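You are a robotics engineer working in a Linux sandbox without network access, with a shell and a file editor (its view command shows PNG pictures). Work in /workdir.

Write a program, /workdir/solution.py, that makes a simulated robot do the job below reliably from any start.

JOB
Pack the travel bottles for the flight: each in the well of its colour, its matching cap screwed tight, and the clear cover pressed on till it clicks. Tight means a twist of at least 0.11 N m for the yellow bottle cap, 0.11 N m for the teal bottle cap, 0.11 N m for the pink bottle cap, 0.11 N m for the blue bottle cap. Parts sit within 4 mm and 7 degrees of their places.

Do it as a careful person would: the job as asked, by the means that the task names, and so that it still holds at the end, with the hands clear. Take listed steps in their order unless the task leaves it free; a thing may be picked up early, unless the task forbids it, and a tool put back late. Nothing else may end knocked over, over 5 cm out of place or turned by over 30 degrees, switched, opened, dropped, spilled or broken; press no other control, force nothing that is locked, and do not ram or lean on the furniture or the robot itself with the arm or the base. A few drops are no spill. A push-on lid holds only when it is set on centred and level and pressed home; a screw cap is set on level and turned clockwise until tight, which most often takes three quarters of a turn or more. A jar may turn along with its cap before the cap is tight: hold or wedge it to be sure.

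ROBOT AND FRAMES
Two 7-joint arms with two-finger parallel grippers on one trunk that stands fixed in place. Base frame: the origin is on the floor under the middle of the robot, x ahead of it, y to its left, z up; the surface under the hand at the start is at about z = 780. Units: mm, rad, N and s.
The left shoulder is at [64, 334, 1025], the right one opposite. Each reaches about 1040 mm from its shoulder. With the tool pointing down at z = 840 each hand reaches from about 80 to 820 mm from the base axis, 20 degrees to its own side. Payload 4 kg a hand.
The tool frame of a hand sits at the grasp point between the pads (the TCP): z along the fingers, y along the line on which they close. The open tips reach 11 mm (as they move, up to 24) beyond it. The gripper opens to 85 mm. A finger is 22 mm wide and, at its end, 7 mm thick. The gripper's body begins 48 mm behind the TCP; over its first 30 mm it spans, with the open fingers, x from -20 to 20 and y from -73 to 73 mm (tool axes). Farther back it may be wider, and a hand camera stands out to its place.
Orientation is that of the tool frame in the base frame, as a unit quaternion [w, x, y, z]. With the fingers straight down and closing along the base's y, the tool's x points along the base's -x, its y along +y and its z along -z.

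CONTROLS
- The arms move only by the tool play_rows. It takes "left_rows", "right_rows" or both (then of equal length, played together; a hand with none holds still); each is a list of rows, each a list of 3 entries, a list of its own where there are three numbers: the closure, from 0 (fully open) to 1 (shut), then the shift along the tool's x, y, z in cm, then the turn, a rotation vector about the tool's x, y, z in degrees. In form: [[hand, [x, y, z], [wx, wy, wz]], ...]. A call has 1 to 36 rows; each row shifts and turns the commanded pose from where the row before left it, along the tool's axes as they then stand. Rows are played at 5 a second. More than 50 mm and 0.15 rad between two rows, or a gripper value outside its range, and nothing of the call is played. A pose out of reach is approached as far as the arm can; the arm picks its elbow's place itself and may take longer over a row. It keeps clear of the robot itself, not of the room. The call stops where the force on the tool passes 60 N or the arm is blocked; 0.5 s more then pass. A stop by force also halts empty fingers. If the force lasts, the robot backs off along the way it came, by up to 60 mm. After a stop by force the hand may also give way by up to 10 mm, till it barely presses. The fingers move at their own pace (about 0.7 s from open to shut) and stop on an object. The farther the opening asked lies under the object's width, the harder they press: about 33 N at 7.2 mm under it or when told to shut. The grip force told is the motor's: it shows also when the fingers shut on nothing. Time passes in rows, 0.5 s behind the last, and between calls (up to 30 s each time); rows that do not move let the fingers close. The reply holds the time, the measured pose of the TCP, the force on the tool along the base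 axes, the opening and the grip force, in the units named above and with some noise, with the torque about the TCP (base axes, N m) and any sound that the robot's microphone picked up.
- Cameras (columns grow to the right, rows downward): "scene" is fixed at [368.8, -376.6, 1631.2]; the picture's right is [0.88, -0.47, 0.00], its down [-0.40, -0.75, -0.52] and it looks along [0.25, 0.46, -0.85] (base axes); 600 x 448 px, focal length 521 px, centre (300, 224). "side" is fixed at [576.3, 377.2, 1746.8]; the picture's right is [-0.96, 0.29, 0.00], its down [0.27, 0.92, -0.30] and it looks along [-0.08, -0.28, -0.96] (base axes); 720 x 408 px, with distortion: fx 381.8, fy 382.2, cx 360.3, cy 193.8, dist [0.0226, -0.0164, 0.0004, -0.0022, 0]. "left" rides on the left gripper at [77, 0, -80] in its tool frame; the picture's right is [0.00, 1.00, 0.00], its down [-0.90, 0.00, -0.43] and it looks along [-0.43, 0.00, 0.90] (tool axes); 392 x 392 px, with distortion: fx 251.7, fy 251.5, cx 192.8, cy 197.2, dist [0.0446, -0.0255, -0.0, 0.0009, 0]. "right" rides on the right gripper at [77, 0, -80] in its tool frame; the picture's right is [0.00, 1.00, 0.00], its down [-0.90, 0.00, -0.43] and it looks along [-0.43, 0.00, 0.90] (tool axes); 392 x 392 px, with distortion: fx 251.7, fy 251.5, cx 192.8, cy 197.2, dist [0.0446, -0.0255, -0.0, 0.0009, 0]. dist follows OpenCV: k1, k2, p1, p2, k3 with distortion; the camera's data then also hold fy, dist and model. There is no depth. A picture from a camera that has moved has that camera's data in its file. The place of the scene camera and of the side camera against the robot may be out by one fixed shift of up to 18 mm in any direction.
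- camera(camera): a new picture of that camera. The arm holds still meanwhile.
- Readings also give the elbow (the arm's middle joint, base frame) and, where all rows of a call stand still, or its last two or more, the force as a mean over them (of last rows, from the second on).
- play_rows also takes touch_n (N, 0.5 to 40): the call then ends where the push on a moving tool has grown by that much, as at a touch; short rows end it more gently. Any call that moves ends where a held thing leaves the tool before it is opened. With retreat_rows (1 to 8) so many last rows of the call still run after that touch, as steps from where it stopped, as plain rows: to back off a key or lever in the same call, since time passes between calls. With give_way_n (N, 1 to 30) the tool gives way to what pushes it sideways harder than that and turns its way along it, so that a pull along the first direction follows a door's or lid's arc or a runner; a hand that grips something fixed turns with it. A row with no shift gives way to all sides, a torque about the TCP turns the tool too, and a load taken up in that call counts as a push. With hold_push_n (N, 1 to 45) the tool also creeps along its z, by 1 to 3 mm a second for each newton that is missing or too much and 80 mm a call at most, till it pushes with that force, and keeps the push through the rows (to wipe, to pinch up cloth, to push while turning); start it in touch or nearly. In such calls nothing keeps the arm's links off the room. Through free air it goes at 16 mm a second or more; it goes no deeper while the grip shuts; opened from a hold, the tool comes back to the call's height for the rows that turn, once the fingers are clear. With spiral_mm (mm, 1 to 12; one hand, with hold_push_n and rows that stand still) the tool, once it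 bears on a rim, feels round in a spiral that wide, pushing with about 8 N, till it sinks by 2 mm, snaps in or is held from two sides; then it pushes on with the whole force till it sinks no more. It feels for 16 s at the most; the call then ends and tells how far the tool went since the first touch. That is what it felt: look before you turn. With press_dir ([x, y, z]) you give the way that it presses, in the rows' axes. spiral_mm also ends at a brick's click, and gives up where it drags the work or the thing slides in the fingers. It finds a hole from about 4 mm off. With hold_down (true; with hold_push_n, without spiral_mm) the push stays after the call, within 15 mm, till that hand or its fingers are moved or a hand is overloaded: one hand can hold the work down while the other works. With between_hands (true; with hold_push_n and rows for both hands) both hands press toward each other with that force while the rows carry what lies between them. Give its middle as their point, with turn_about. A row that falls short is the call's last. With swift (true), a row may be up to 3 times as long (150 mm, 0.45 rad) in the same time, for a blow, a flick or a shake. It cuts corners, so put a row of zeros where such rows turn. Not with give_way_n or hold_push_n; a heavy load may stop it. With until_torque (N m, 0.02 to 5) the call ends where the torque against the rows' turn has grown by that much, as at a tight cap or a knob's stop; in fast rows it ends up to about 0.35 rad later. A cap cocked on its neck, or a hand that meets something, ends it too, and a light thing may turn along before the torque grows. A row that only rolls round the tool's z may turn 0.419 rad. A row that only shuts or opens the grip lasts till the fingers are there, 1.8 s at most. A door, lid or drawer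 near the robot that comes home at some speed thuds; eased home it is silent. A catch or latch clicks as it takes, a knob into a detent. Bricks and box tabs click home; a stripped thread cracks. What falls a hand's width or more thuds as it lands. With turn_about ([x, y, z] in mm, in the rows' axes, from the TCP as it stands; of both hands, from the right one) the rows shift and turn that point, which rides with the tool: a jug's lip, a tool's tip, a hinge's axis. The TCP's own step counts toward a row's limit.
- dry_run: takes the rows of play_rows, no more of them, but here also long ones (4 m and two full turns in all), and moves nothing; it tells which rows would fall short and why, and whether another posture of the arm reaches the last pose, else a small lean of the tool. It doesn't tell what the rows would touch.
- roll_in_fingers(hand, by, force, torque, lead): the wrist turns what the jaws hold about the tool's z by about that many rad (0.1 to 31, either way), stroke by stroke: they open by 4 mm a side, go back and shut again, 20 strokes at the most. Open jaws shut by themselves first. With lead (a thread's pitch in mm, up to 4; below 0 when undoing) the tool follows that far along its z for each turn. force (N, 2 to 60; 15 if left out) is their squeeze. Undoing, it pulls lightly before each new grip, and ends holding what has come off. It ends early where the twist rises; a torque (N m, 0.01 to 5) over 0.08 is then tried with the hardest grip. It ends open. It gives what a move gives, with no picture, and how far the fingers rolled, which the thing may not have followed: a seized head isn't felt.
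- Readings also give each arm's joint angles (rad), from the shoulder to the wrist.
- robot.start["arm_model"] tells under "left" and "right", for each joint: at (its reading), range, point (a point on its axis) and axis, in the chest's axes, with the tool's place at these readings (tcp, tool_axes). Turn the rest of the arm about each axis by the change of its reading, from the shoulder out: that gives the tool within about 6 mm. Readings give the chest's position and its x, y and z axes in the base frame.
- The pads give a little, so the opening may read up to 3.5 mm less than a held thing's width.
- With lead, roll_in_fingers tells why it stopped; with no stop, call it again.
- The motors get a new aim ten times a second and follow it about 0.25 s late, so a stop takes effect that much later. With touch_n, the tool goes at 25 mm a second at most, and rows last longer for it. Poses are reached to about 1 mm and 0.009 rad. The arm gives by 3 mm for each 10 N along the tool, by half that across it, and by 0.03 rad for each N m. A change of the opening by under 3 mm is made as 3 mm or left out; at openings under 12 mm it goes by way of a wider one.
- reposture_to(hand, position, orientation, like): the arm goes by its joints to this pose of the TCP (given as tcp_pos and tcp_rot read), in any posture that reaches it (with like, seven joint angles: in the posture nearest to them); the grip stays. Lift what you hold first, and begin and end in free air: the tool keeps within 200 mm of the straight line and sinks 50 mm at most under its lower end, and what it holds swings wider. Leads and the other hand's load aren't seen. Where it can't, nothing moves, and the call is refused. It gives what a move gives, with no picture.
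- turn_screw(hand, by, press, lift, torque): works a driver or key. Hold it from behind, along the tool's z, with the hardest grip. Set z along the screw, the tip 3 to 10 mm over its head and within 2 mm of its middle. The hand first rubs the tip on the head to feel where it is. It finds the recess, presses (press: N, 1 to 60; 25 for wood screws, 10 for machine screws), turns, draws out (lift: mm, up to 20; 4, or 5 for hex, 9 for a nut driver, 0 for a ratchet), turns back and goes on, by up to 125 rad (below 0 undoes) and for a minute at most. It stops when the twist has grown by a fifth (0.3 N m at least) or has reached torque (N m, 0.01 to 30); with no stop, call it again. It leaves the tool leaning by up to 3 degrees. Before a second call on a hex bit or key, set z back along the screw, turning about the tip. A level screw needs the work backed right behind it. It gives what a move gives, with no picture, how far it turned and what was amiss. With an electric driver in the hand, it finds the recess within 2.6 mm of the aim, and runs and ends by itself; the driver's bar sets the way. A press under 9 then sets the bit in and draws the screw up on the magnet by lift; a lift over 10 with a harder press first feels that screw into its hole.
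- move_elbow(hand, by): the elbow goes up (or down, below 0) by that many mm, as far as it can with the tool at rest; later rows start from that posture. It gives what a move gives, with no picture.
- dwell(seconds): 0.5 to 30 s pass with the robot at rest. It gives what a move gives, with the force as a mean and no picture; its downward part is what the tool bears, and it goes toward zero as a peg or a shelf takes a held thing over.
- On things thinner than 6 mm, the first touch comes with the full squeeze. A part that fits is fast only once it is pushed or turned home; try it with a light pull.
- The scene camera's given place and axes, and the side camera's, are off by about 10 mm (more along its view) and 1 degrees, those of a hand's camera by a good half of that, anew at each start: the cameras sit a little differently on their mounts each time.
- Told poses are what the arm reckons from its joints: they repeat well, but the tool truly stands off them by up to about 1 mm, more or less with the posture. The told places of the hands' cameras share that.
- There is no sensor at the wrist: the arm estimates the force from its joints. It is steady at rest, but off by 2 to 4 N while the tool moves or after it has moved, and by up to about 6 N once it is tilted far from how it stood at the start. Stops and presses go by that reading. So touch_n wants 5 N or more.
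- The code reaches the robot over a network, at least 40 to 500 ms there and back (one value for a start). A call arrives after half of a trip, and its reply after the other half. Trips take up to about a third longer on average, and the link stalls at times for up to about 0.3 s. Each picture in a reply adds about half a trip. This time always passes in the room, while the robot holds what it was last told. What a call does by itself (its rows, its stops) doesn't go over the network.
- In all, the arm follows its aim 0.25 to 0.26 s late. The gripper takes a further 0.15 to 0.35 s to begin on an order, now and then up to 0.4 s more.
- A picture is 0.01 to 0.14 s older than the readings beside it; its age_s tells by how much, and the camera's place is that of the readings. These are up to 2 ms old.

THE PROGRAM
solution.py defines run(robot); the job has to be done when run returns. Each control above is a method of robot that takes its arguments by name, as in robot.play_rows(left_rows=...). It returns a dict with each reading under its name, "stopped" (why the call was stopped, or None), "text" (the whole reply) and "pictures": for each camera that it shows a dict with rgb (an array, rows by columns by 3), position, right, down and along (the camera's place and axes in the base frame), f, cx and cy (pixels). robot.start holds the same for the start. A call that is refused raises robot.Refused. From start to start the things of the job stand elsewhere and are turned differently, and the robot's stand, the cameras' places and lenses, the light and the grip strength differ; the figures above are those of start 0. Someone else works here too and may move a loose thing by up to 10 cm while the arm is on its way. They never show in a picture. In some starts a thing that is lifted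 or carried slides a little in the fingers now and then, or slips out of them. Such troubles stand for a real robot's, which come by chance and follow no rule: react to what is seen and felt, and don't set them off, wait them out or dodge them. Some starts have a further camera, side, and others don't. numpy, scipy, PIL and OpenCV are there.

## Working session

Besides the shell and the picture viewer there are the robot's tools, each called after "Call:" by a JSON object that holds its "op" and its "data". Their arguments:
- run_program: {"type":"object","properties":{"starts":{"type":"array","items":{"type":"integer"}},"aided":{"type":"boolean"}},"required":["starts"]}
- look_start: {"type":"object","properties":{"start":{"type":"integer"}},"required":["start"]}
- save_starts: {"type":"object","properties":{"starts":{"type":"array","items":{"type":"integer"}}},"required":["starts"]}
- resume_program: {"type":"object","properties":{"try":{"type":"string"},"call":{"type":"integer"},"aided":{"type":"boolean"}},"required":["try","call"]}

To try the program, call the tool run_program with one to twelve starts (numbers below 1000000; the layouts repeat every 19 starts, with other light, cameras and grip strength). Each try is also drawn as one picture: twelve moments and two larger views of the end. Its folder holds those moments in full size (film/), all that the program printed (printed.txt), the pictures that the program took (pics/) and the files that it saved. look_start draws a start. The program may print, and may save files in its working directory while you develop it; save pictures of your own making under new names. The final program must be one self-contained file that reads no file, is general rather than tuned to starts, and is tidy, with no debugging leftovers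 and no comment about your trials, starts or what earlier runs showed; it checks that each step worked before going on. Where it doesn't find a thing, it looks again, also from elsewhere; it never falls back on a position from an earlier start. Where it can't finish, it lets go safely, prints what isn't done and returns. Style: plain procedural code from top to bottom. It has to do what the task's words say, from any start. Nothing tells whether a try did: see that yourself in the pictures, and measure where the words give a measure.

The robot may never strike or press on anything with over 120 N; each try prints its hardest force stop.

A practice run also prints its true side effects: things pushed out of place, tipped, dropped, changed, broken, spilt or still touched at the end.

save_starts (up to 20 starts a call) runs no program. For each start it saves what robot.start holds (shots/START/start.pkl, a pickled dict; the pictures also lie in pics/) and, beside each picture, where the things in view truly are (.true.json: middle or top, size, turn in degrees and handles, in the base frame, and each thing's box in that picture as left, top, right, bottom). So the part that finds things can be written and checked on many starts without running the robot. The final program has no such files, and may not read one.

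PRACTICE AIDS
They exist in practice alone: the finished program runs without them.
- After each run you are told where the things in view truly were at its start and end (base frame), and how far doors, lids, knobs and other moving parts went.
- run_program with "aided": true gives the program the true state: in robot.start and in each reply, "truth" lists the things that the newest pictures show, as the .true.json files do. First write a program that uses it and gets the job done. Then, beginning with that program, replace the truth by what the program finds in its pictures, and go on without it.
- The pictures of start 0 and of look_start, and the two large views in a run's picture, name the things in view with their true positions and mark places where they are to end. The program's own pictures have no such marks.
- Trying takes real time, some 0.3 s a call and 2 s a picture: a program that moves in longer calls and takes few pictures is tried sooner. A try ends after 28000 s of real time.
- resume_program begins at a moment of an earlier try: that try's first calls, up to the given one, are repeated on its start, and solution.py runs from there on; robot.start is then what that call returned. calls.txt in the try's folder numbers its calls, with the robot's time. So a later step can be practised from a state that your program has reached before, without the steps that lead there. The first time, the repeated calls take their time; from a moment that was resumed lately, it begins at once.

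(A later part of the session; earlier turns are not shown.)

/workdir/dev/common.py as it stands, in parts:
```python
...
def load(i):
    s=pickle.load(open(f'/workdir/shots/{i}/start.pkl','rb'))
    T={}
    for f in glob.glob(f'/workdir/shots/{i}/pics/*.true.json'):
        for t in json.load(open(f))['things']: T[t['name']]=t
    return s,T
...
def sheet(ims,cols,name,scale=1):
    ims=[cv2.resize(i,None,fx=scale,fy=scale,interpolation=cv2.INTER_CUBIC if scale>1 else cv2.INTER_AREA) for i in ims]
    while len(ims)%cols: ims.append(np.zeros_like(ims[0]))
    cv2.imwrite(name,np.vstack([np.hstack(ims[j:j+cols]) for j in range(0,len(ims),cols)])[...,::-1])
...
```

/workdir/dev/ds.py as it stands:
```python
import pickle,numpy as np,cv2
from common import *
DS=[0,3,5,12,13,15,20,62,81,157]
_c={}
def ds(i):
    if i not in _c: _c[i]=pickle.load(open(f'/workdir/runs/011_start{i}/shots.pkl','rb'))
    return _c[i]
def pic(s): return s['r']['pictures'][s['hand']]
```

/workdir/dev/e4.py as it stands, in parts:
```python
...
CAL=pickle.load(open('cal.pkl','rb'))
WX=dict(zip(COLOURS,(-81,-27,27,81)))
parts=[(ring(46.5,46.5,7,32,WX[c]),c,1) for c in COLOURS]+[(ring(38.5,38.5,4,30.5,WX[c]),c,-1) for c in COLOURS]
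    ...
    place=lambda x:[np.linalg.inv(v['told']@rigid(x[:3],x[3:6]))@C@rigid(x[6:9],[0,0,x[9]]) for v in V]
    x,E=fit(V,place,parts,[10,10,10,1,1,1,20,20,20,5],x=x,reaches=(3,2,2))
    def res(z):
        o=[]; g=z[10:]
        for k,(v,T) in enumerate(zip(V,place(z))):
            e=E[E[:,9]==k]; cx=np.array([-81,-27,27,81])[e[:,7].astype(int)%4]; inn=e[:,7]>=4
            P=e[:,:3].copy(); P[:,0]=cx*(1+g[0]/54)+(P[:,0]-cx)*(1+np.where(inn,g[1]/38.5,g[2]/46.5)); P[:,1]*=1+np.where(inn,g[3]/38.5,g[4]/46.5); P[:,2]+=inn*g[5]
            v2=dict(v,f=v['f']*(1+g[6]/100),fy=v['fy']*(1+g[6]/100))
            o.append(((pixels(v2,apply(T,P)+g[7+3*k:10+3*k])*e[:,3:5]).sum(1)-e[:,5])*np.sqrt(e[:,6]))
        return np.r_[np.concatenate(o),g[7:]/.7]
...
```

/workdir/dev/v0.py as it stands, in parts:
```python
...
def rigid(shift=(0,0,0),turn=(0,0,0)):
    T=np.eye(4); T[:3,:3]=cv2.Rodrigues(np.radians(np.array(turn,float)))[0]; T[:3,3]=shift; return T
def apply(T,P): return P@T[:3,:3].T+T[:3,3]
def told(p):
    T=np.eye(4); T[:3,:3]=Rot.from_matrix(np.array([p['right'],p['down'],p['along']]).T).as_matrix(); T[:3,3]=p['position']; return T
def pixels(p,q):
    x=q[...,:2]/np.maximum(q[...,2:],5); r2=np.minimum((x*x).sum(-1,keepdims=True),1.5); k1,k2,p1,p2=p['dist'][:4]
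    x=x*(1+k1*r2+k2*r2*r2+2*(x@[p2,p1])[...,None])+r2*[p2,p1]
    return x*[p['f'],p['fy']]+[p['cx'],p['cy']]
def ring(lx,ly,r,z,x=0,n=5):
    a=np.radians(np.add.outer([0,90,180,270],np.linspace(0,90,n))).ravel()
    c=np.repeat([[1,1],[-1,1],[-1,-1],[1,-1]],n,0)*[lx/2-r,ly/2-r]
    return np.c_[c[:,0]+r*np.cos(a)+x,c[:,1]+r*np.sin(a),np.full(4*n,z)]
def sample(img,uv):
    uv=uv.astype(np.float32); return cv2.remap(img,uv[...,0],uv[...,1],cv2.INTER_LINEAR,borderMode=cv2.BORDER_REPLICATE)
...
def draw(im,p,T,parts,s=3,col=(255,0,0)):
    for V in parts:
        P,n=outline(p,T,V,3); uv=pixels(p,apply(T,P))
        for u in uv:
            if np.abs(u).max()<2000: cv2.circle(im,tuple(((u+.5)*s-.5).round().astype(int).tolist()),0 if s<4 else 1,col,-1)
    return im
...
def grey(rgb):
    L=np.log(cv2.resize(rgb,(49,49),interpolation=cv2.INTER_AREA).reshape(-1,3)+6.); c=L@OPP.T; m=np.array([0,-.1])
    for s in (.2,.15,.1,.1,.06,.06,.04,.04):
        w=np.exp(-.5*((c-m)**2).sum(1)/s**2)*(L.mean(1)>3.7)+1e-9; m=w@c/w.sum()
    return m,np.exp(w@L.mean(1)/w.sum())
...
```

```bash
cd /workdir/dev && sed -i 's/(-81,-27,27,81)/(-84,-28,28,84)/; s/\[-81,-27,27,81\]/[-84,-28,28,84]/; s/46\.5/48/g; s/30\.5/29.7/; s/reaches=(3,2,2)/reaches=(4,3,3,2,2)/' e4.py && sed -i 's/    def res(z):/    CAL[i,h]=x\n    def res(z):/' e4.py && echo "pickle.dump(CAL,open('cal.pkl','wb'))
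for k,x in CAL.items(): print(k,x)" >> e4.py && python e4.py | cut -c1-200 | tail -48
```

```text
3 l [-0.97 -4.87  5.25  0.51 -0.82  0.4   0.12  0.06 -0.48 -0.02] [-0.37 -0.47 -0.4  -0.49 -0.31  0.08  1.24] 0.24
3 r [-1.05 -3.22  1.23  0.27 -0.42  0.33  1.68  0.09 -2.14 -0.4 ] [-0.28 -0.42 -0.63 -0.62 -0.48 -0.4   1.03] 0.25
5 l [10.17 -1.84  5.97 -0.12  0.09 -0.09  0.19 -0.43  0.47 -0.14] [-0.33 -0.38 -0.76 -0.51 -0.7  -0.33  0.85] 0.2
5 r [ 5.57  2.08  4.37  0.21  0.21 -1.03 -0.62 -0.51 -1.85  0.37] [-0.51 -0.53 -0.91 -0.85 -0.7  -0.4   2.2 ] 0.22
12 l [ 5.42 -2.81  6.02 -0.12  0.46  0.36  1.05  0.44 -2.14 -0.52] [-0.81 -0.71 -0.85 -0.79 -0.63  0.01  2.13] 0.26
12 r [ 3.68  4.68  6.45 -0.36  0.54 -0.09  0.67 -0.19 -1.39  0.01] [-0.49 -0.46 -0.73 -0.58 -0.51 -0.29  1.15] 0.22
13 l [-4.87  3.58 -2.67  0.08 -0.08  0.12  0.09 -0.22 -1.27 -0.14] [-0.09 -0.18 -0.51 -0.59 -0.26 -0.27  0.43] 0.18
13 r [ 0.44  1.66 -5.18 -0.01  0.33 -0.08  0.47  0.47 -1.17  0.25] [-0.5  -0.43 -0.83 -0.99 -0.57 -0.32  1.42] 0.2
15 l [ 5.39 -2.18  2.58 -0.45 -0.53  0.15  0.92  0.19 -0.31 -0.21] [-0.38 -0.34 -0.84 -0.42 -0.73 -0.43  1.37] 0.2
15 r [ 5.07  3.62  9.26 -0.2   0.04  0.48 -0.76 -0.17 -1.9  -0.04] [-0.3  -0.3  -0.6  -0.43 -0.38 -0.24  0.87] 0.22
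20 l [ 3.85  9.6   5.31  0.24  0.06 -0.27 -0.01 -0.12 -0.19 -0.03] [-0.3  -0.35 -0.68 -0.62 -0.51 -0.18  0.81] 0.18
20 r [-6.92  4.35 -8.77 -0.75  0.14 -0.01 -0.7   0.14 -2.41  0.18] [-0.21 -0.33 -0.48 -0.63 -0.11 -0.13  0.76] 0.2
62 l [ 1.85  5.32  4.71 -0.44 -0.2   0.77  0.02 -0.61  1.2  -0.49] [-0.62 -0.63 -0.96 -0.76 -0.83 -0.25  1.53] 0.21
62 r [-5.41  1.97 -1.36 -0.27 -0.32 -0.04  2.04 -0.97 -0.68 -0.4 ] [-0.19 -0.26 -0.46 -0.56 -0.25 -0.24  0.5 ] 0.22
81 l [ 6.43 -3.34  8.82  0.49 -0.23 -0.01  0.44  0.55 -0.17 -0.36] [-0.04 -0.07 -0.38 -0.15 -0.32 -0.22  0.65] 0.21
81 r [-0.8   0.03 19.06 -0.29  0.18  0.5  -0.1   0.02 -1.04  0.05] [-0.63 -0.57 -0.81 -0.53 -0.59 -0.19  1.31] 0.28
157 l [-4.43  3.91 -5.18 -0.77  0.43  0.26  0.03 -0.23  0.42 -0.07] [-0.6  -0.63 -0.71 -0.95 -0.52  0.01  1.38] 0.21
157 r [ 0.19 -2.53  5.76  0.19  0.34 -0.26  1.35  0.5  -2.89  0.24] [-0.49 -0.47 -0.72 -0.82 -0.29 -0.14  1.  ] 0.23
[-0.44 -0.46 -0.69 -0.67 -0.5  -0.21  1.23]
[[ 0.03 -0.25  0.  ]
 [-0.07 -0.03  0.11]
 [ 0.1  -0.02  0.23]
 [ 0.09  0.2  -0.18]
 [-0.18  0.04 -0.07]] [[0.23 0.31 0.18]
 [0.16 0.13 0.09]
 [0.11 0.08 0.4 ]
 [0.22 0.18 0.16]
 [0.32 0.05 0.15]]
(0, 'left') [-0.9   1.77 -0.05  0.02 -0.18  0.26 -0.03  0.78 -0.52  0.02]
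(0, 'right') [-0.96 -0.87 -4.18 -0.67  0.2  -0.03 -0.04  2.21 -3.11  0.03]
(3, 'left') [-1.63 -5.11  6.38  0.48 -0.76  0.29  0.11  0.37 -0.45  0.11]
(3, 'right') [-1.12 -3.46  2.09  0.24 -0.36  0.02  1.65  0.17 -2.38 -0.08]
(5, 'left') [ 9.61 -2.27  6.12 -0.19  0.15 -0.2   0.13 -0.08  0.41 -0.02]
(5, 'right') [ 5.64  2.53  6.57  0.26  0.28 -0.9  -0.59 -0.44 -1.96  0.23]
(12, 'left') [ 4.78 -2.89  6.92 -0.19  0.55 -0.1   1.03  0.72 -1.85 -0.04]
(12, 'right') [ 3.97  4.3   7.15 -0.44  0.58 -0.55  0.62 -0.1  -1.87  0.48]
(13, 'left') [-4.62  3.89 -2.79  0.11 -0.14 -0.12  0.03 -0.16 -1.07  0.1 ]
(13, 'right') [ 0.56  1.9  -4.55 -0.01  0.37 -0.08  0.45  0.54 -1.28  0.26]
(15, 'left') [ 5.26 -1.99  3.76 -0.44 -0.53  0.01  0.95  0.27 -0.56 -0.06]
(15, 'right') [ 5.03  3.39  9.47 -0.28  0.1   0.53 -0.73 -0.11 -1.85 -0.09]
(20, 'left') [ 3.58  9.6   5.58  0.25  0.07 -0.22  0.07  0.21 -0.25 -0.08]
(20, 'right') [-6.8   4.58 -8.3  -0.75  0.11  0.22 -0.7   0.15 -2.25 -0.07]
(62, 'left') [ 1.26  5.06  5.43 -0.45 -0.17  1.    0.28 -0.11  1.05 -0.72]
(62, 'right') [-5.72  2.1  -1.1  -0.23 -0.22 -0.29  2.06 -0.88 -0.9  -0.12]
(81, 'left') [ 6.42 -3.22  9.9   0.45 -0.29 -0.62  0.06  0.64 -0.4   0.25]
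(81, 'right') [ 0.08  0.39 19.76 -0.21  0.05  0.08 -0.23  0.16 -1.71  0.45]
(157, 'left') [-5.02  4.39 -4.74 -0.67  0.44  0.1  -0.01  0.36  0.39  0.1 ]
(157, 'right') [-0.3  -3.    5.14  0.05  0.52 -0.22  1.49  0.58 -2.56  0.2 ]
```

```bash
cd /workdir/dev && head -5 ../runs/011_start20/printed.txt && head -8 ../runs/011_start20/calls.txt | cut -c1-200 && cat > e5.py <<'E'
from ds import *; from v0 import *
import re
np.set_printoptions(precision=2,suppress=True,linewidth=220)
def axes(yaw,lean): return Rot.from_euler('ZYX',[yaw,-lean,180],degrees=True).as_matrix()
for i in (20,0,13):
    d=ds(i); P=[]
    for l in open(f'../runs/011_start{i}/printed.txt'):
        m=re.findall(r'\[([^\]]*)\]',l)
        if len(m)>=2: P.append((l.split()[1],np.array(m[0].split(),float)+np.array(m[1].split(),float)))
    for h in ('left','right'):
      o=[]
      for s in d['shots']:
        if s['hand']!=h: continue
        Tc=told(pic(s)); best=None
        for hh,p in P:
            if hh!=h[0]: continue
            R=axes(*p[3:]); m=R.T@(Tc[:3,3]-p[:3]); e=np.linalg.norm(m-[77,0,-80])
            if e<4: best=np.r_[m,np.degrees(np.arctan2(-(R.T@Tc[:3,2])[0],(R.T@Tc[:3,2])[2]))]
        if best is not None: o.append(best)
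      print(i,h,len(o),np.mean(o,0),np.std(o,0))
E
python e5.py
```

```text
20.4 r 6 [ 450. -250.  900.    0.   20.] [ 0.2 -0.5  0.7 -0.1  0. ] [ 0.1  0.2 -0.2  2.2  0.4  0.4 -0.7] 
23.2 r 1 [ 450. -250.  900.    0.   20.] [-0.5  0.2 -0.3 -0.2  0. ] [ 0.1  0.2 -0.2  2.2  0.4  0.4 -0.7] 
25.9 r 7 [ 430.  -80. 1100.    0.   25.] [-0.2  0.8  0.3 -0.2 -0.2] [ 0.4  0.1 -0.4  1.7  0.4  1.1 -1. ] 
29.2 r 10 [ 625. -420. 1030.    0.   15.] [2.8 0.4 1.4 0.5 0.2] [-0.3  0.5 -0.2  1.3  0.   1.1  0.1] 
31.6 r 6 [ 625. -190.  935.    0.   22.] [ 0.2  0.5 -1.7 -0.2  0. ] [ 0.3  0.5 -0.1  1.6  0.3  0.6 -0.5] 
1 7.9 s reposture_to
2 16.7 s reposture_to
3 17.0 s camera
4 17.5 s camera
5 20.4 s play_rows
6 20.8 s camera
7 23.2 s play_rows
8 23.5 s camera
20 left 15 [ 78.89   0.26 -78.99  25.52] [0.37 0.29 0.44 0.06]
20 right 13 [ 77.44  -0.5  -79.    25.52] [0.48 0.48 0.48 0.08]
0 left 15 [ 76.98  -0.09 -80.32  25.43] [0.22 0.61 0.44 0.06]
0 right 13 [ 77.6    0.04 -78.81  25.38] [0.51 0.79 0.22 0.18]
13 left 15 [ 76.92  -0.12 -80.37  25.44] [0.65 0.7  0.24 0.07]
13 right 13 [ 77.44   0.36 -78.83  25.47] [0.6  0.81 0.24 0.05]
```

```bash
cd /workdir/dev && cat > e6.py <<'E'
from ds import *; from v0 import *
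np.set_printoptions(precision=2,suppress=True,linewidth=220)
CAL=pickle.load(open('cal.pkl','rb'))
NOM=np.eye(4); a=np.radians(25.48); NOM[:3,:3]=np.array([[0,1,0],[-np.cos(a),0,-np.sin(a)],[-np.sin(a),0,np.cos(a)]]).T; NOM[:3,3]=[77,0,-80]
ims=[]; st=.2
Y,Z=np.meshgrid(np.arange(-38,38,st),np.arange(30,-28,-st))
for (i,h),x in CAL.items():
    p=[pic(s) for s in ds(i)['shots'] if s['hand']==h and s['tag']=='fingers45'][0]
    s,_=load(i); R=Rot.from_quat(np.roll(s[h+'_tcp_rot'],-1)).as_matrix(); m=R.T@(s['pictures'][h]['position']-np.array(s[h+'_tcp_pos']))-[77,0,-80]
    T=np.linalg.inv(NOM@rigid(x[:3],x[3:6]))
    im=sample(p['rgb'],pixels(p,apply(T,np.stack([0*Y+11,Y,Z],-1))))
    c=cv2.GaussianBlur(im[...,0].astype(float),(0,0),2)
    tips=[]
    for sg in(-1,1):
        col=c[:,abs(Y[0]-sg*25.5)<1].mean(1); tips.append(Z[np.argmin(np.gradient(col)[:100]),0])
    im2=sample(p['rgb'],pixels(p,apply(T,np.stack([0*Y-11,Y,Z],-1)))); row=np.gradient(cv2.GaussianBlur(im2[...,0].astype(float),(0,0),2)[abs(Z[:,0]-5)<8].mean(0)); k=abs(Y[0])<28
    l,r=Y[0][k][row[k].argmax()],Y[0][k][row[k].argmin()]
    print(i,h[0],'mount',m,'tip',np.array(tips),'mid %.2f gap %.2f'%((l+r)/2,r-l),'cz %.1f'%x[8])
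    for y in(-22.5,22.5): im[::3,np.argmin(abs(Y[0]-y))]=(255,0,0)
    for z in(0,20): im[np.argmin(abs(Z[:,0]-z)),::3]=(255,0,0)
    ims.append(im)
sheet(ims,5,'a.png',.9)
E
python e6.py
```

```text
0 l mount [ 0.04  0.1  -0.45] tip [18.6 18.4] mid -0.60 gap 45.60 cz -0.5
0 r mount [-1.2   0.46  1.  ] tip [24.  25.6] mid -0.60 gap 45.60 cz -3.1
3 l mount [ 0.1  0.3 -0.1] tip [18.6 18.6] mid 0.20 gap 45.60 cz -0.5
3 r mount [-0.3  -0.94  1.1 ] tip [17.8 17.8] mid 0.10 gap 45.40 cz -2.4
5 l mount [-0.2  -0.09 -0.2 ] tip [18.4 18.2] mid -0.30 gap 45.80 cz 0.4
5 r mount [0.84 0.84 1.04] tip [18.6 19. ] mid 0.50 gap 45.40 cz -2.0
12 l mount [-0.    0.13 -0.3 ] tip [19.8 19.6] mid 0.10 gap 45.80 cz -1.8
12 r mount [-0.16 -1.15  0.65] tip [18.8 21.8] mid 0.50 gap 45.40 cz -1.9
13 l mount [ 0.04 -0.06 -0.15] tip [18.4 18.6] mid 0.50 gap 45.40 cz -1.1
13 r mount [-1.3  -0.11  0.7 ] tip [17.8 18.4] mid 0.50 gap 45.40 cz -1.3
15 l mount [ 0.   0.  -0.5] tip [18.8 18.8] mid 0.30 gap 45.40 cz -0.6
15 r mount [0.24 1.2  1.05] tip [19.  18.6] mid 0.20 gap 45.60 cz -1.8
20 l mount [ 2.2 -0.1  0.7] tip [14.  13.6] mid 0.20 gap 44.40 cz -0.2
20 r mount [-0.7  0.5  0.8] tip [17.6 17.8] mid -0.10 gap 45.40 cz -2.2
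62 l mount [-0.4   0.15 -0.1 ] tip [19.8 18.6] mid -0.60 gap 46.40 cz 1.1
62 r mount [ 0.26 -0.85  0.65] tip [17.2 17. ] mid 0.20 gap 45.60 cz -0.9
81 l mount [-0.2  0.  -0.1] tip [18.  18.4] mid 0.60 gap 45.60 cz -0.4
81 r mount [ 0.84 -0.1   0.64] tip [11.6 19.8] mid 0.40 gap 45.20 cz -1.7
157 l mount [ 0.   0.2 -0.6] tip [17.6 17.6] mid 0.00 gap 45.60 cz 0.4
157 r mount [ 0.64 -1.    1.14] tip [19.4 19.4] mid 0.00 gap 45.60 cz -2.6
```

View /workdir/dev/a.png

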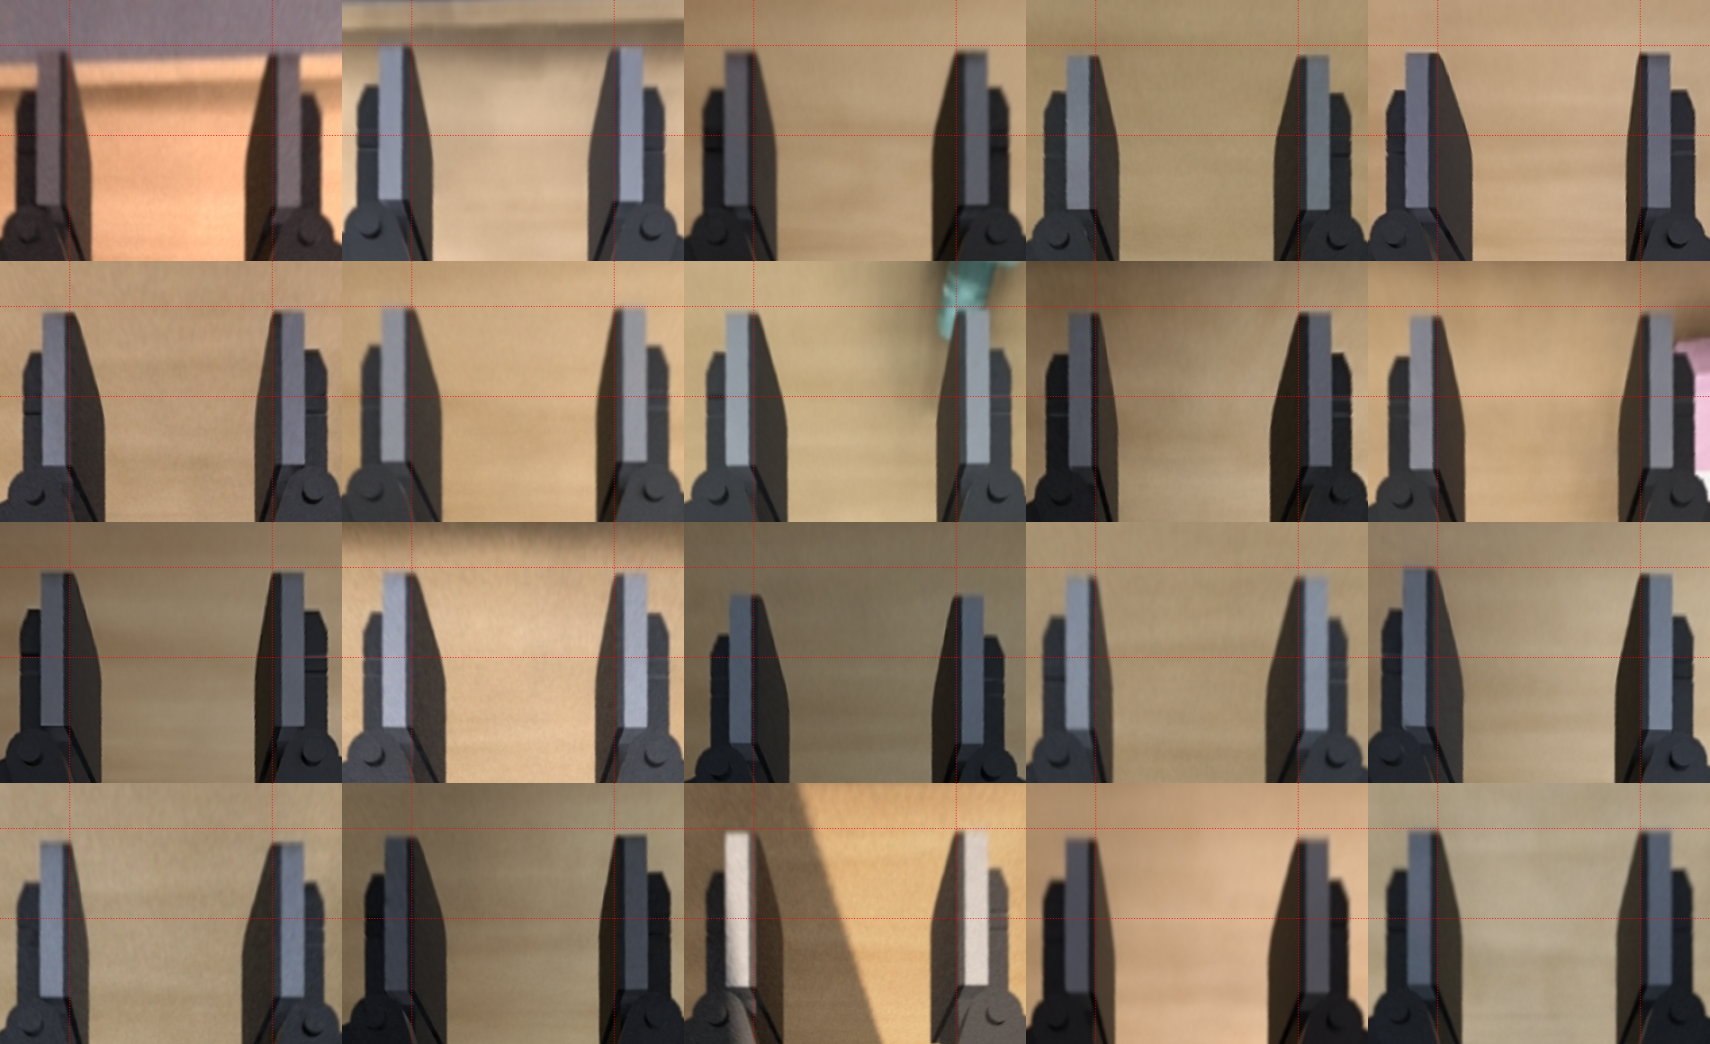

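```bash
cd /workdir/dev && cat >> ds.py <<'E'
CAL=pickle.load(open('/workdir/dev/cal.pkl','rb'))
def tr(s,name):
    for t in s['r']['truth']:
        if t['name']==name: return t
E
cat > e7.py <<'E'
from ds import *; from v0 import *
def grid(im,U,W,step=10):
    for u in range(-200,200,step):
        k=np.argmin(abs(U[0]-u))
        if abs(U[0,k]-u)<.3: im[::4,k]=(255,0,0) if u else (0,255,0)
        k=np.argmin(abs(W[:,0]-u))
        if abs(W[k,0]-u)<.3: im[k,::4]=(255,0,0) if u else (0,255,0)
    return im
ims=[]
U,W=np.meshgrid(np.arange(-26,26,.15),np.arange(98,-8,-.15))
for i,name in ((12,'teal'),(3,'pink'),(20,'blue')):
    d=ds(i); s=[s for s in d['shots'] if s['tag']==name+' travel bottle'][0]; t=d['truth'][s['tag']]; print(t)
    p=pic(s); x=CAL[i,'right']; T=np.linalg.inv(told(p)@rigid(x[:3],x[3:6]))
    c=np.array(t['centre'])+[x[7],-x[6],x[8]]
    for a in (t['yaw'],t['yaw']+90,t['yaw']+180,t['yaw']+270):
        if np.cos(np.radians(a))<-.75: break
    ax=np.array([np.cos(np.radians(a)),np.sin(np.radians(a)),0]); sd=np.cross(ax,[0,0,1])
    P=c+U[...,None]*sd+(W[...,None]-45)*ax
    ims.append(grid(cv2.remap(p['rgb'],pixels(p,apply(T,P)).astype(np.float32),None,cv2.INTER_CUBIC),U,W))
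S=pickle.load(open('../runs/002_start0/shots.pkl','rb')); x=CAL[0,'right']; t=ds(0)['truth']['teal travel bottle']
for k in (4,5,6):
    p=pic(S[k]); Tc=told(p)@rigid(x[:3],x[3:6]); T=np.linalg.inv(Tc); c=np.array(t['centre'])+[x[7],-x[6],x[8]]
    e=Tc[:3,3]-c; print(e); e[2]=0; e/=np.linalg.norm(e); sd=np.cross([0,0,1],e)
    P=c+U[...,None]*sd+(W[...,None]-45)*np.array([0,0,1.6])
    ims.append(cv2.remap(p['rgb'],pixels(p,apply(T,P)).astype(np.float32),None,cv2.INTER_CUBIC))
sheet(ims,6,'a.png',.9)
E
python e7.py
```

```text
{'name': 'teal travel bottle', 'centre': [488.0, -296.0, 798.0], 'size': [36.0, 36.0, 90.0], 'yaw': 81.0, 'tilt': 90, 'foot_top_z': [780.0, 816.0]}
{'name': 'pink travel bottle', 'centre': [492.0, -379.0, 798.0], 'size': [36.0, 36.0, 90.0], 'yaw': -20.0, 'tilt': 90, 'foot_top_z': [780.0, 816.0]}
{'name': 'blue travel bottle', 'centre': [438.0, -446.0, 798.0], 'size': [36.0, 36.0, 90.0], 'yaw': 108.0, 'tilt': 90, 'foot_top_z': [780.0, 816.0]}
[-80.58828426  -1.60094989 195.50832223]
[-79.78718973  -1.39362798 145.91122356]
[-166.14358604    0.82191638   75.06734472]
```

View /workdir/dev/a.png

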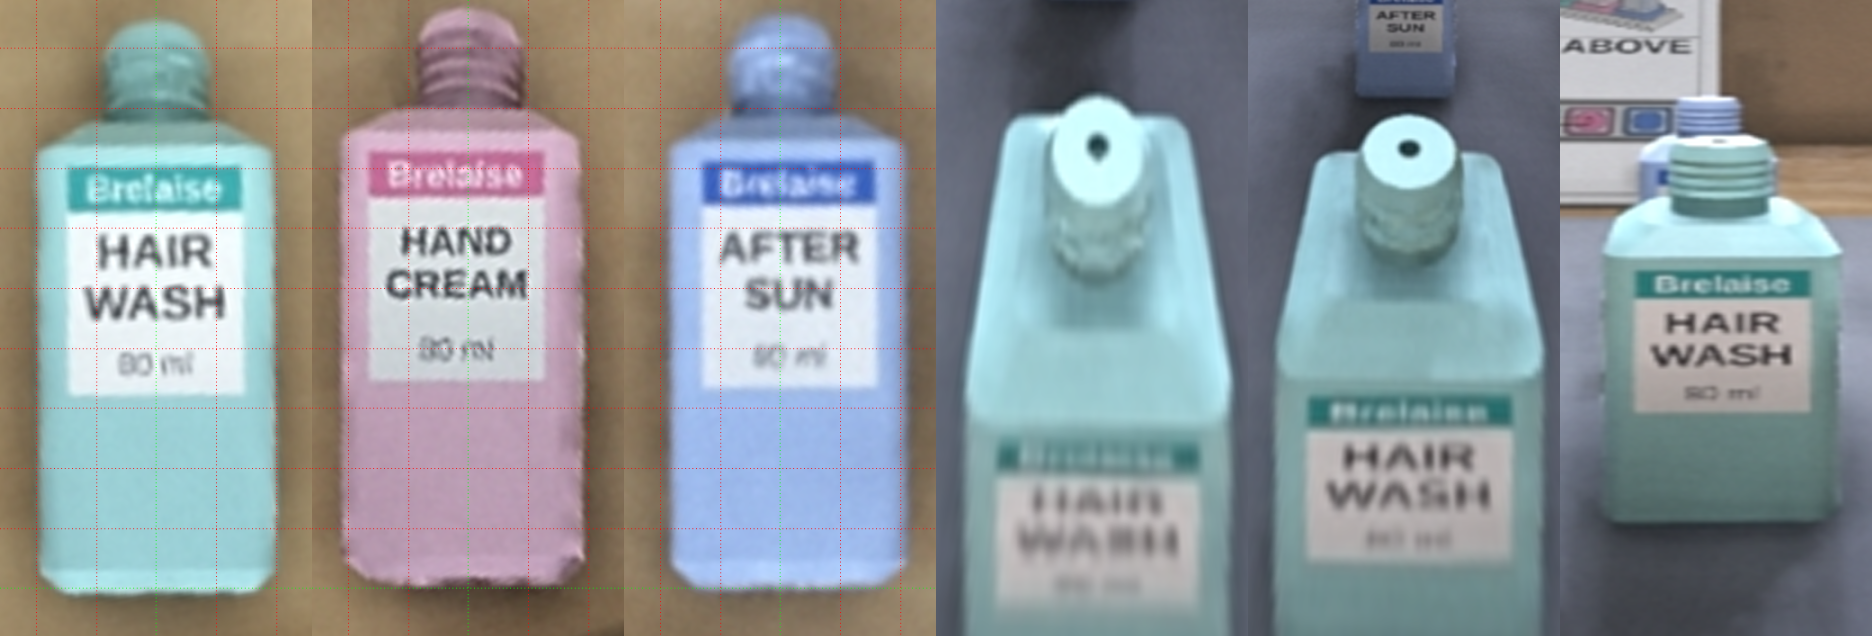

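```bash
cd /workdir/dev && cat >> ds.py <<'E'
def truth_pose(t,i=None,h=None):
    from v0 import rigid
    c=np.array(t['centre'],float)
    if i is not None: x=CAL[i,h]; c=c+[x[7],-x[6],x[8]]
    H=t['size'][2]
    if t['tilt']<3: T=rigid(c,[0,0,t['yaw']])
    elif 'travel' in t['name']:
        a=min((t['yaw']+k*90 for k in range(4)),key=lambda a:np.cos(np.radians(a))); T=rigid(c,[0,0,a])@rigid(turn=[0,90,0])
    else: T=rigid(c,[0,-t['tilt'],0])
    return T@rigid([0,0,-H/2])
E
cat > e8.py <<'E'
from ds import *; from v0 import *
np.set_printoptions(precision=2,suppress=True,linewidth=220)
BODY=np.vstack([ring(30,30,2,0),ring(36,36,4,3),ring(36,36,4,68),ring(24,24,4,76)]); CAP=np.vstack([ring(29,29,14.5,0),ring(29,29,14.5,20)])
im=np.full((1000,1000,3),30,np.uint8); ST={}
def xy(c): return (int(500+c[0]*450),int(560-c[1]*450))
for k in range(-10,13): cv2.line(im,xy((k/10,-1)),xy((k/10,1.3)),(50,50,50) if k%5 else (90,90,90)); cv2.line(im,xy((-1.2,k/10)),xy((1.2,k/10)),(50,50,50) if k%5 else (90,90,90))
for (i,h),x in CAL.items():
    S=[s for s in ds(i)['shots'] if s['hand']==h]; g=np.median([grey(pic(s)['rgb'])[0] for s in S],0)
    for s in S:
        p=pic(s); C=np.linalg.inv(told(p)@rigid(x[:3],x[3:6])); L=np.log(cv2.GaussianBlur(p['rgb'].astype(np.float32),(0,0),1)+6); c=L@OPP.T-g; l=L.mean(2)-np.log(grey(p['rgb'])[1])
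        for _ in range(25):
            u,v=np.random.randint(0,392,2); cv2.circle(im,xy(c[v,u]),0,(200,200,200),-1)
        for t in s['r']['truth']:
            if t['name'].split()[0] not in COLOURS: continue
            V=CAP if t['name'].endswith('cap') else BODY
            uv=pixels(p,apply(C@truth_pose(t,i,h),V))
            if uv.min()<0 or uv.max()>391 or (uv[:,1].max()>240 and abs(uv[:,0]-195).max()>45): continue
            m=np.zeros((392,392),np.uint8); cv2.fillConvexPoly(m,cv2.convexHull(uv.astype(np.int32)),1); m=cv2.erode(m,np.ones((5,5)))>0
            md=np.median(c[m],0); col=np.median(p['rgb'][m],0); cv2.circle(im,xy(md),3,(col/col.max()*255).tolist(),-1)
            ST.setdefault(t['name'],[]).append(np.r_[md,np.degrees(np.arctan2(md[1],md[0]))%360,np.hypot(*md),np.median(l[m])])
for n,v in sorted(ST.items()): v=np.array(v); print(n,len(v),np.median(v,0),np.percentile(v,2,0),np.percentile(v,98,0))
cv2.imwrite('a.png',im[...,::-1])
E
python e8.py
```

```text
blue bottle cap 68 [ -0.26  -0.57 245.5    0.62   0.  ] [ -0.33  -0.66 243.29   0.35  -0.23] [ -0.13  -0.32 249.57   0.73   0.42]
blue travel bottle 46 [ -0.06  -0.14 245.34   0.15   0.39] [ -0.07  -0.17 240.22   0.09   0.25] [ -0.04  -0.08 248.32   0.18   0.77]
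pink bottle cap 72 [0.48 0.06 7.4  0.48 0.37] [ 0.33  0.02  3.55  0.34 -0.05] [ 0.54  0.09 12.62  0.54  0.57]
pink travel bottle 33 [ 0.15  0.05 18.65  0.16  0.64] [ 0.11  0.03 12.11  0.13  0.38] [ 0.17  0.09 39.47  0.18  0.95]
teal bottle cap 53 [ -0.69  -0.34 206.1    0.77  -0.02] [ -0.89  -0.46 203.46   0.57  -0.28] [ -0.51  -0.24 207.7    1.     0.24]
teal travel bottle 39 [ -0.15  -0.03 191.52   0.16   0.6 ] [ -0.16  -0.05 142.19   0.1    0.28] [ -0.08   0.05 199.32   0.17   0.93]
yellow bottle cap 66 [ 0.16  1.   81.06  1.01  0.25] [ 0.12  0.7  78.82  0.71 -0.07] [ 0.18  1.16 82.16  1.17  0.5 ]
yellow travel bottle 35 [ 0.07  0.32 78.1   0.33  0.55] [ 0.03  0.14 76.79  0.15  0.29] [ 0.08  0.34 80.84  0.35  1.2 ]
```

View /workdir/dev/a.png

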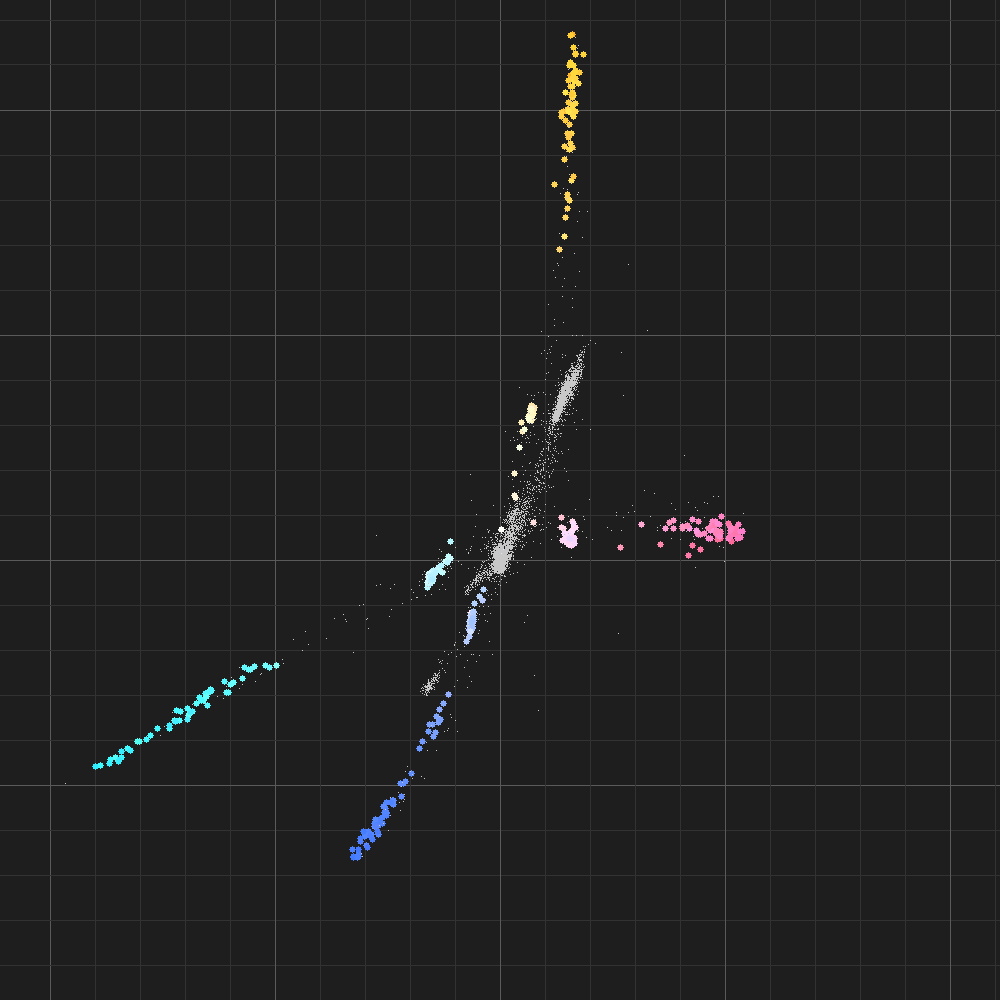

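```bash
cd /workdir/dev && cat > e9.py <<'E'
from ds import *; from v0 import *
ims=[]
parts=[ring(240,68,8,105),ring(240,68,8,0),np.vstack([ring(60,16,7,127),ring(60,16,7,105)]),ring(60,16,7,127)]
for i,k,y0 in ((13,18,10),(13,28,160),(5,29,200)):
    s=ds(i)['shots'][k]; p=pic(s); x=CAL[i,'left']; T=np.linalg.inv(told(p)@rigid(x[:3],x[3:6]))@truth_pose(ds(i)['truth']['clear caddy cover'],i,'left')
    ims.append(draw(big(p,3),p,T,parts,3)[y0*3:(y0+130)*3])
S=pickle.load(open('../runs/006_start8/shots.pkl','rb'))
r=np.vstack([cv2.resize(pic(S[k])['rgb'],(585,585),interpolation=cv2.INTER_CUBIC) for k in (1,9)])
cv2.imwrite('a.png',np.hstack([np.vstack(ims),r])[...,::-1])
E
python e9.py
```

```text
(no output)
```

View /workdir/dev/a.png

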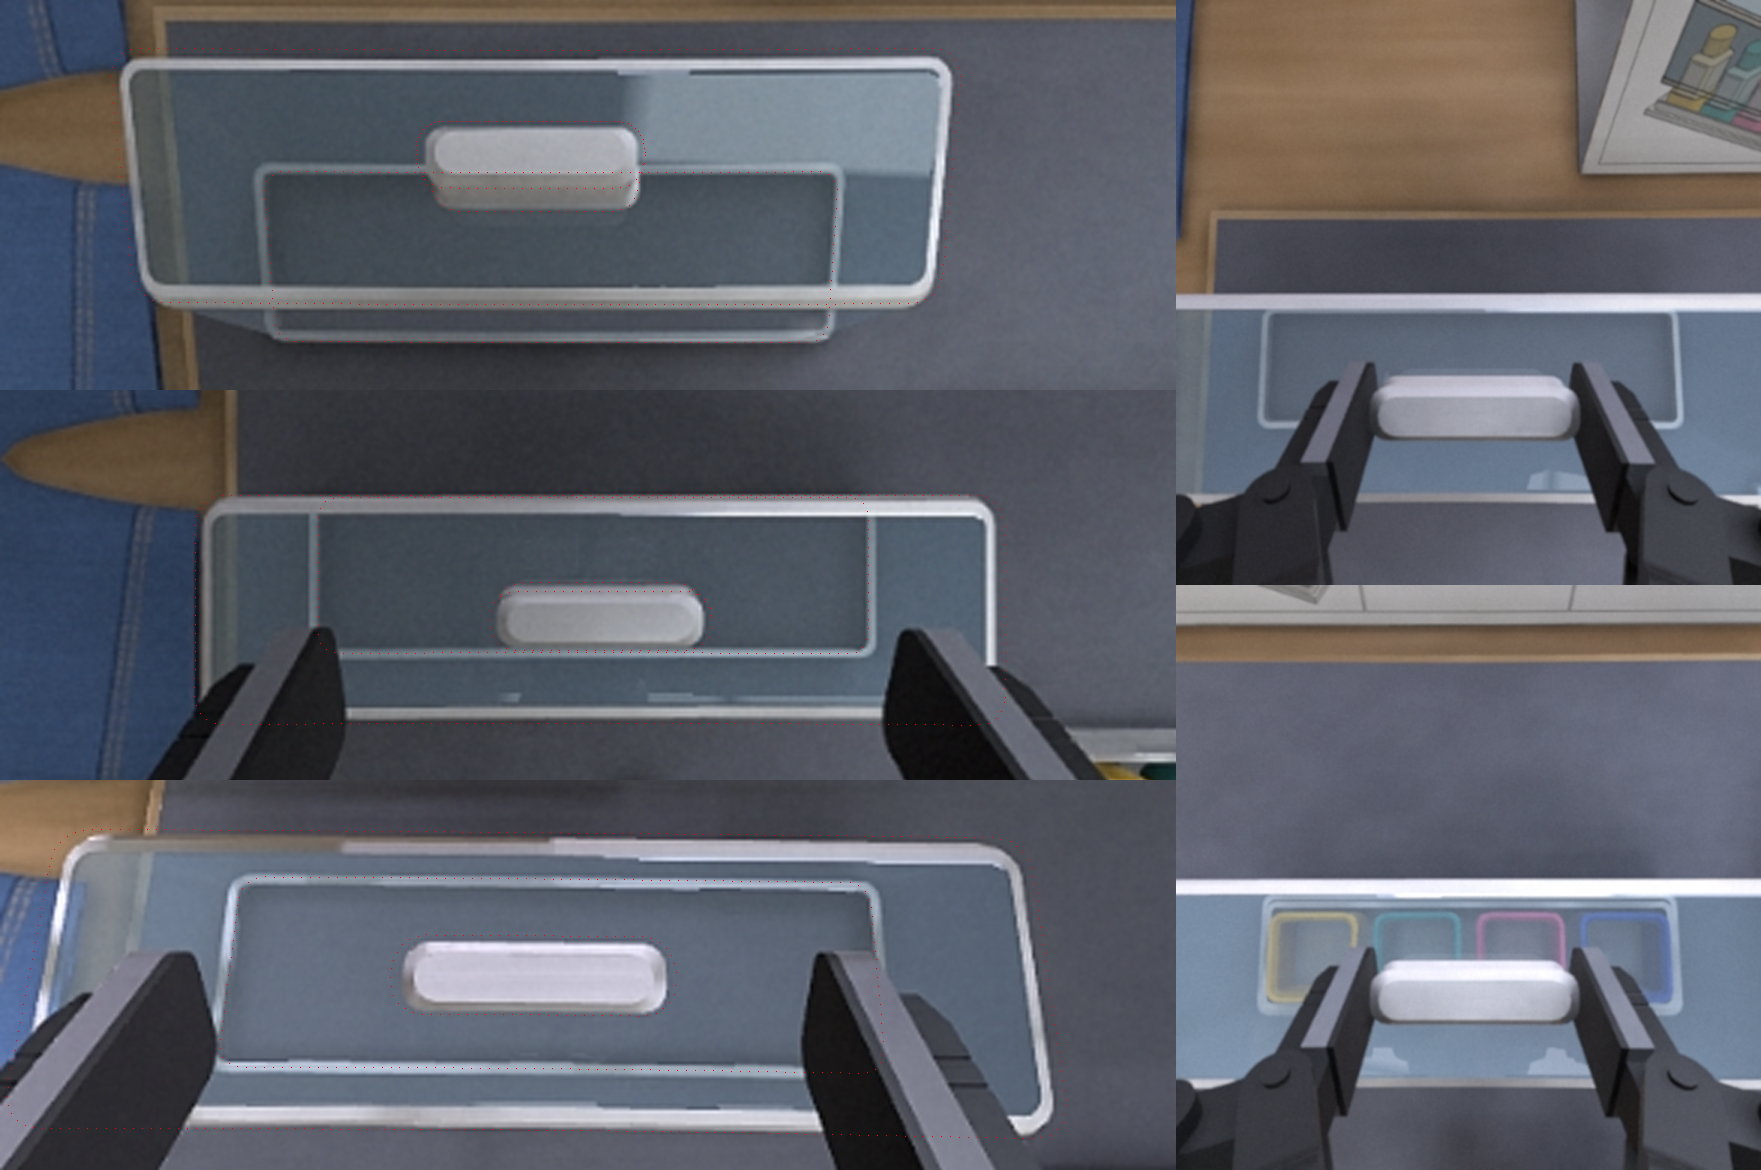

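```bash
cd /workdir/dev && cat > e10.py <<'E'
from ds import *; from v0 import *
SH={'yellow':(80,.05,.17,.40,.70),'teal':(212,.05,.16,.30,.55),'pink':(-12,.02,.10,.19,.33),'blue':(249,.12,.21,.33,.52)}
def ramp(x,a,b): return np.clip((x-a)/(b-a),0,1)
ims=[]
for i,k in ((81,5),(81,11),(81,13),(81,14),(0,18),(62,11),(157,5),(157,14),(20,14),(0,25)):
    s=ds(i)['shots'][k]; p=pic(s); g=np.median([grey(pic(q)['rgb'])[0] for q in ds(i)['shots'] if q['hand']==s['hand']],0)
    L=np.log(cv2.GaussianBlur(p['rgb'].astype(np.float32),(0,0),.8)+6); c=L@OPP.T-g-[.025,.09]
    pale=np.zeros((392,392,3)); viv=pale.copy()
    for (n,(a,p0,p1,v0,v1)),col in zip(SH.items(),([255,255,0],[0,255,160],[255,60,200],[60,100,255])):
        a=np.radians(a); sat=c@[np.cos(a),np.sin(a)]; off=c@[-np.sin(a),np.cos(a)]
        w={'yellow':.11,'blue':.17}.get(n,.4)
        gate=ramp(abs(off)/(.012+w*abs(sat)),1.5,.6)
        pale+=(gate*ramp(sat,p0,p1)*ramp(sat,v1,v0))[...,None]*col; viv+=(gate*ramp(sat,v0,v1))[...,None]*col
    ims+=[p['rgb'],pale.clip(0,255).astype(np.uint8),viv.clip(0,255).astype(np.uint8)]
sheet(ims,6,'a.png',.75)
E
python e10.py
```

```text
(no output)
```

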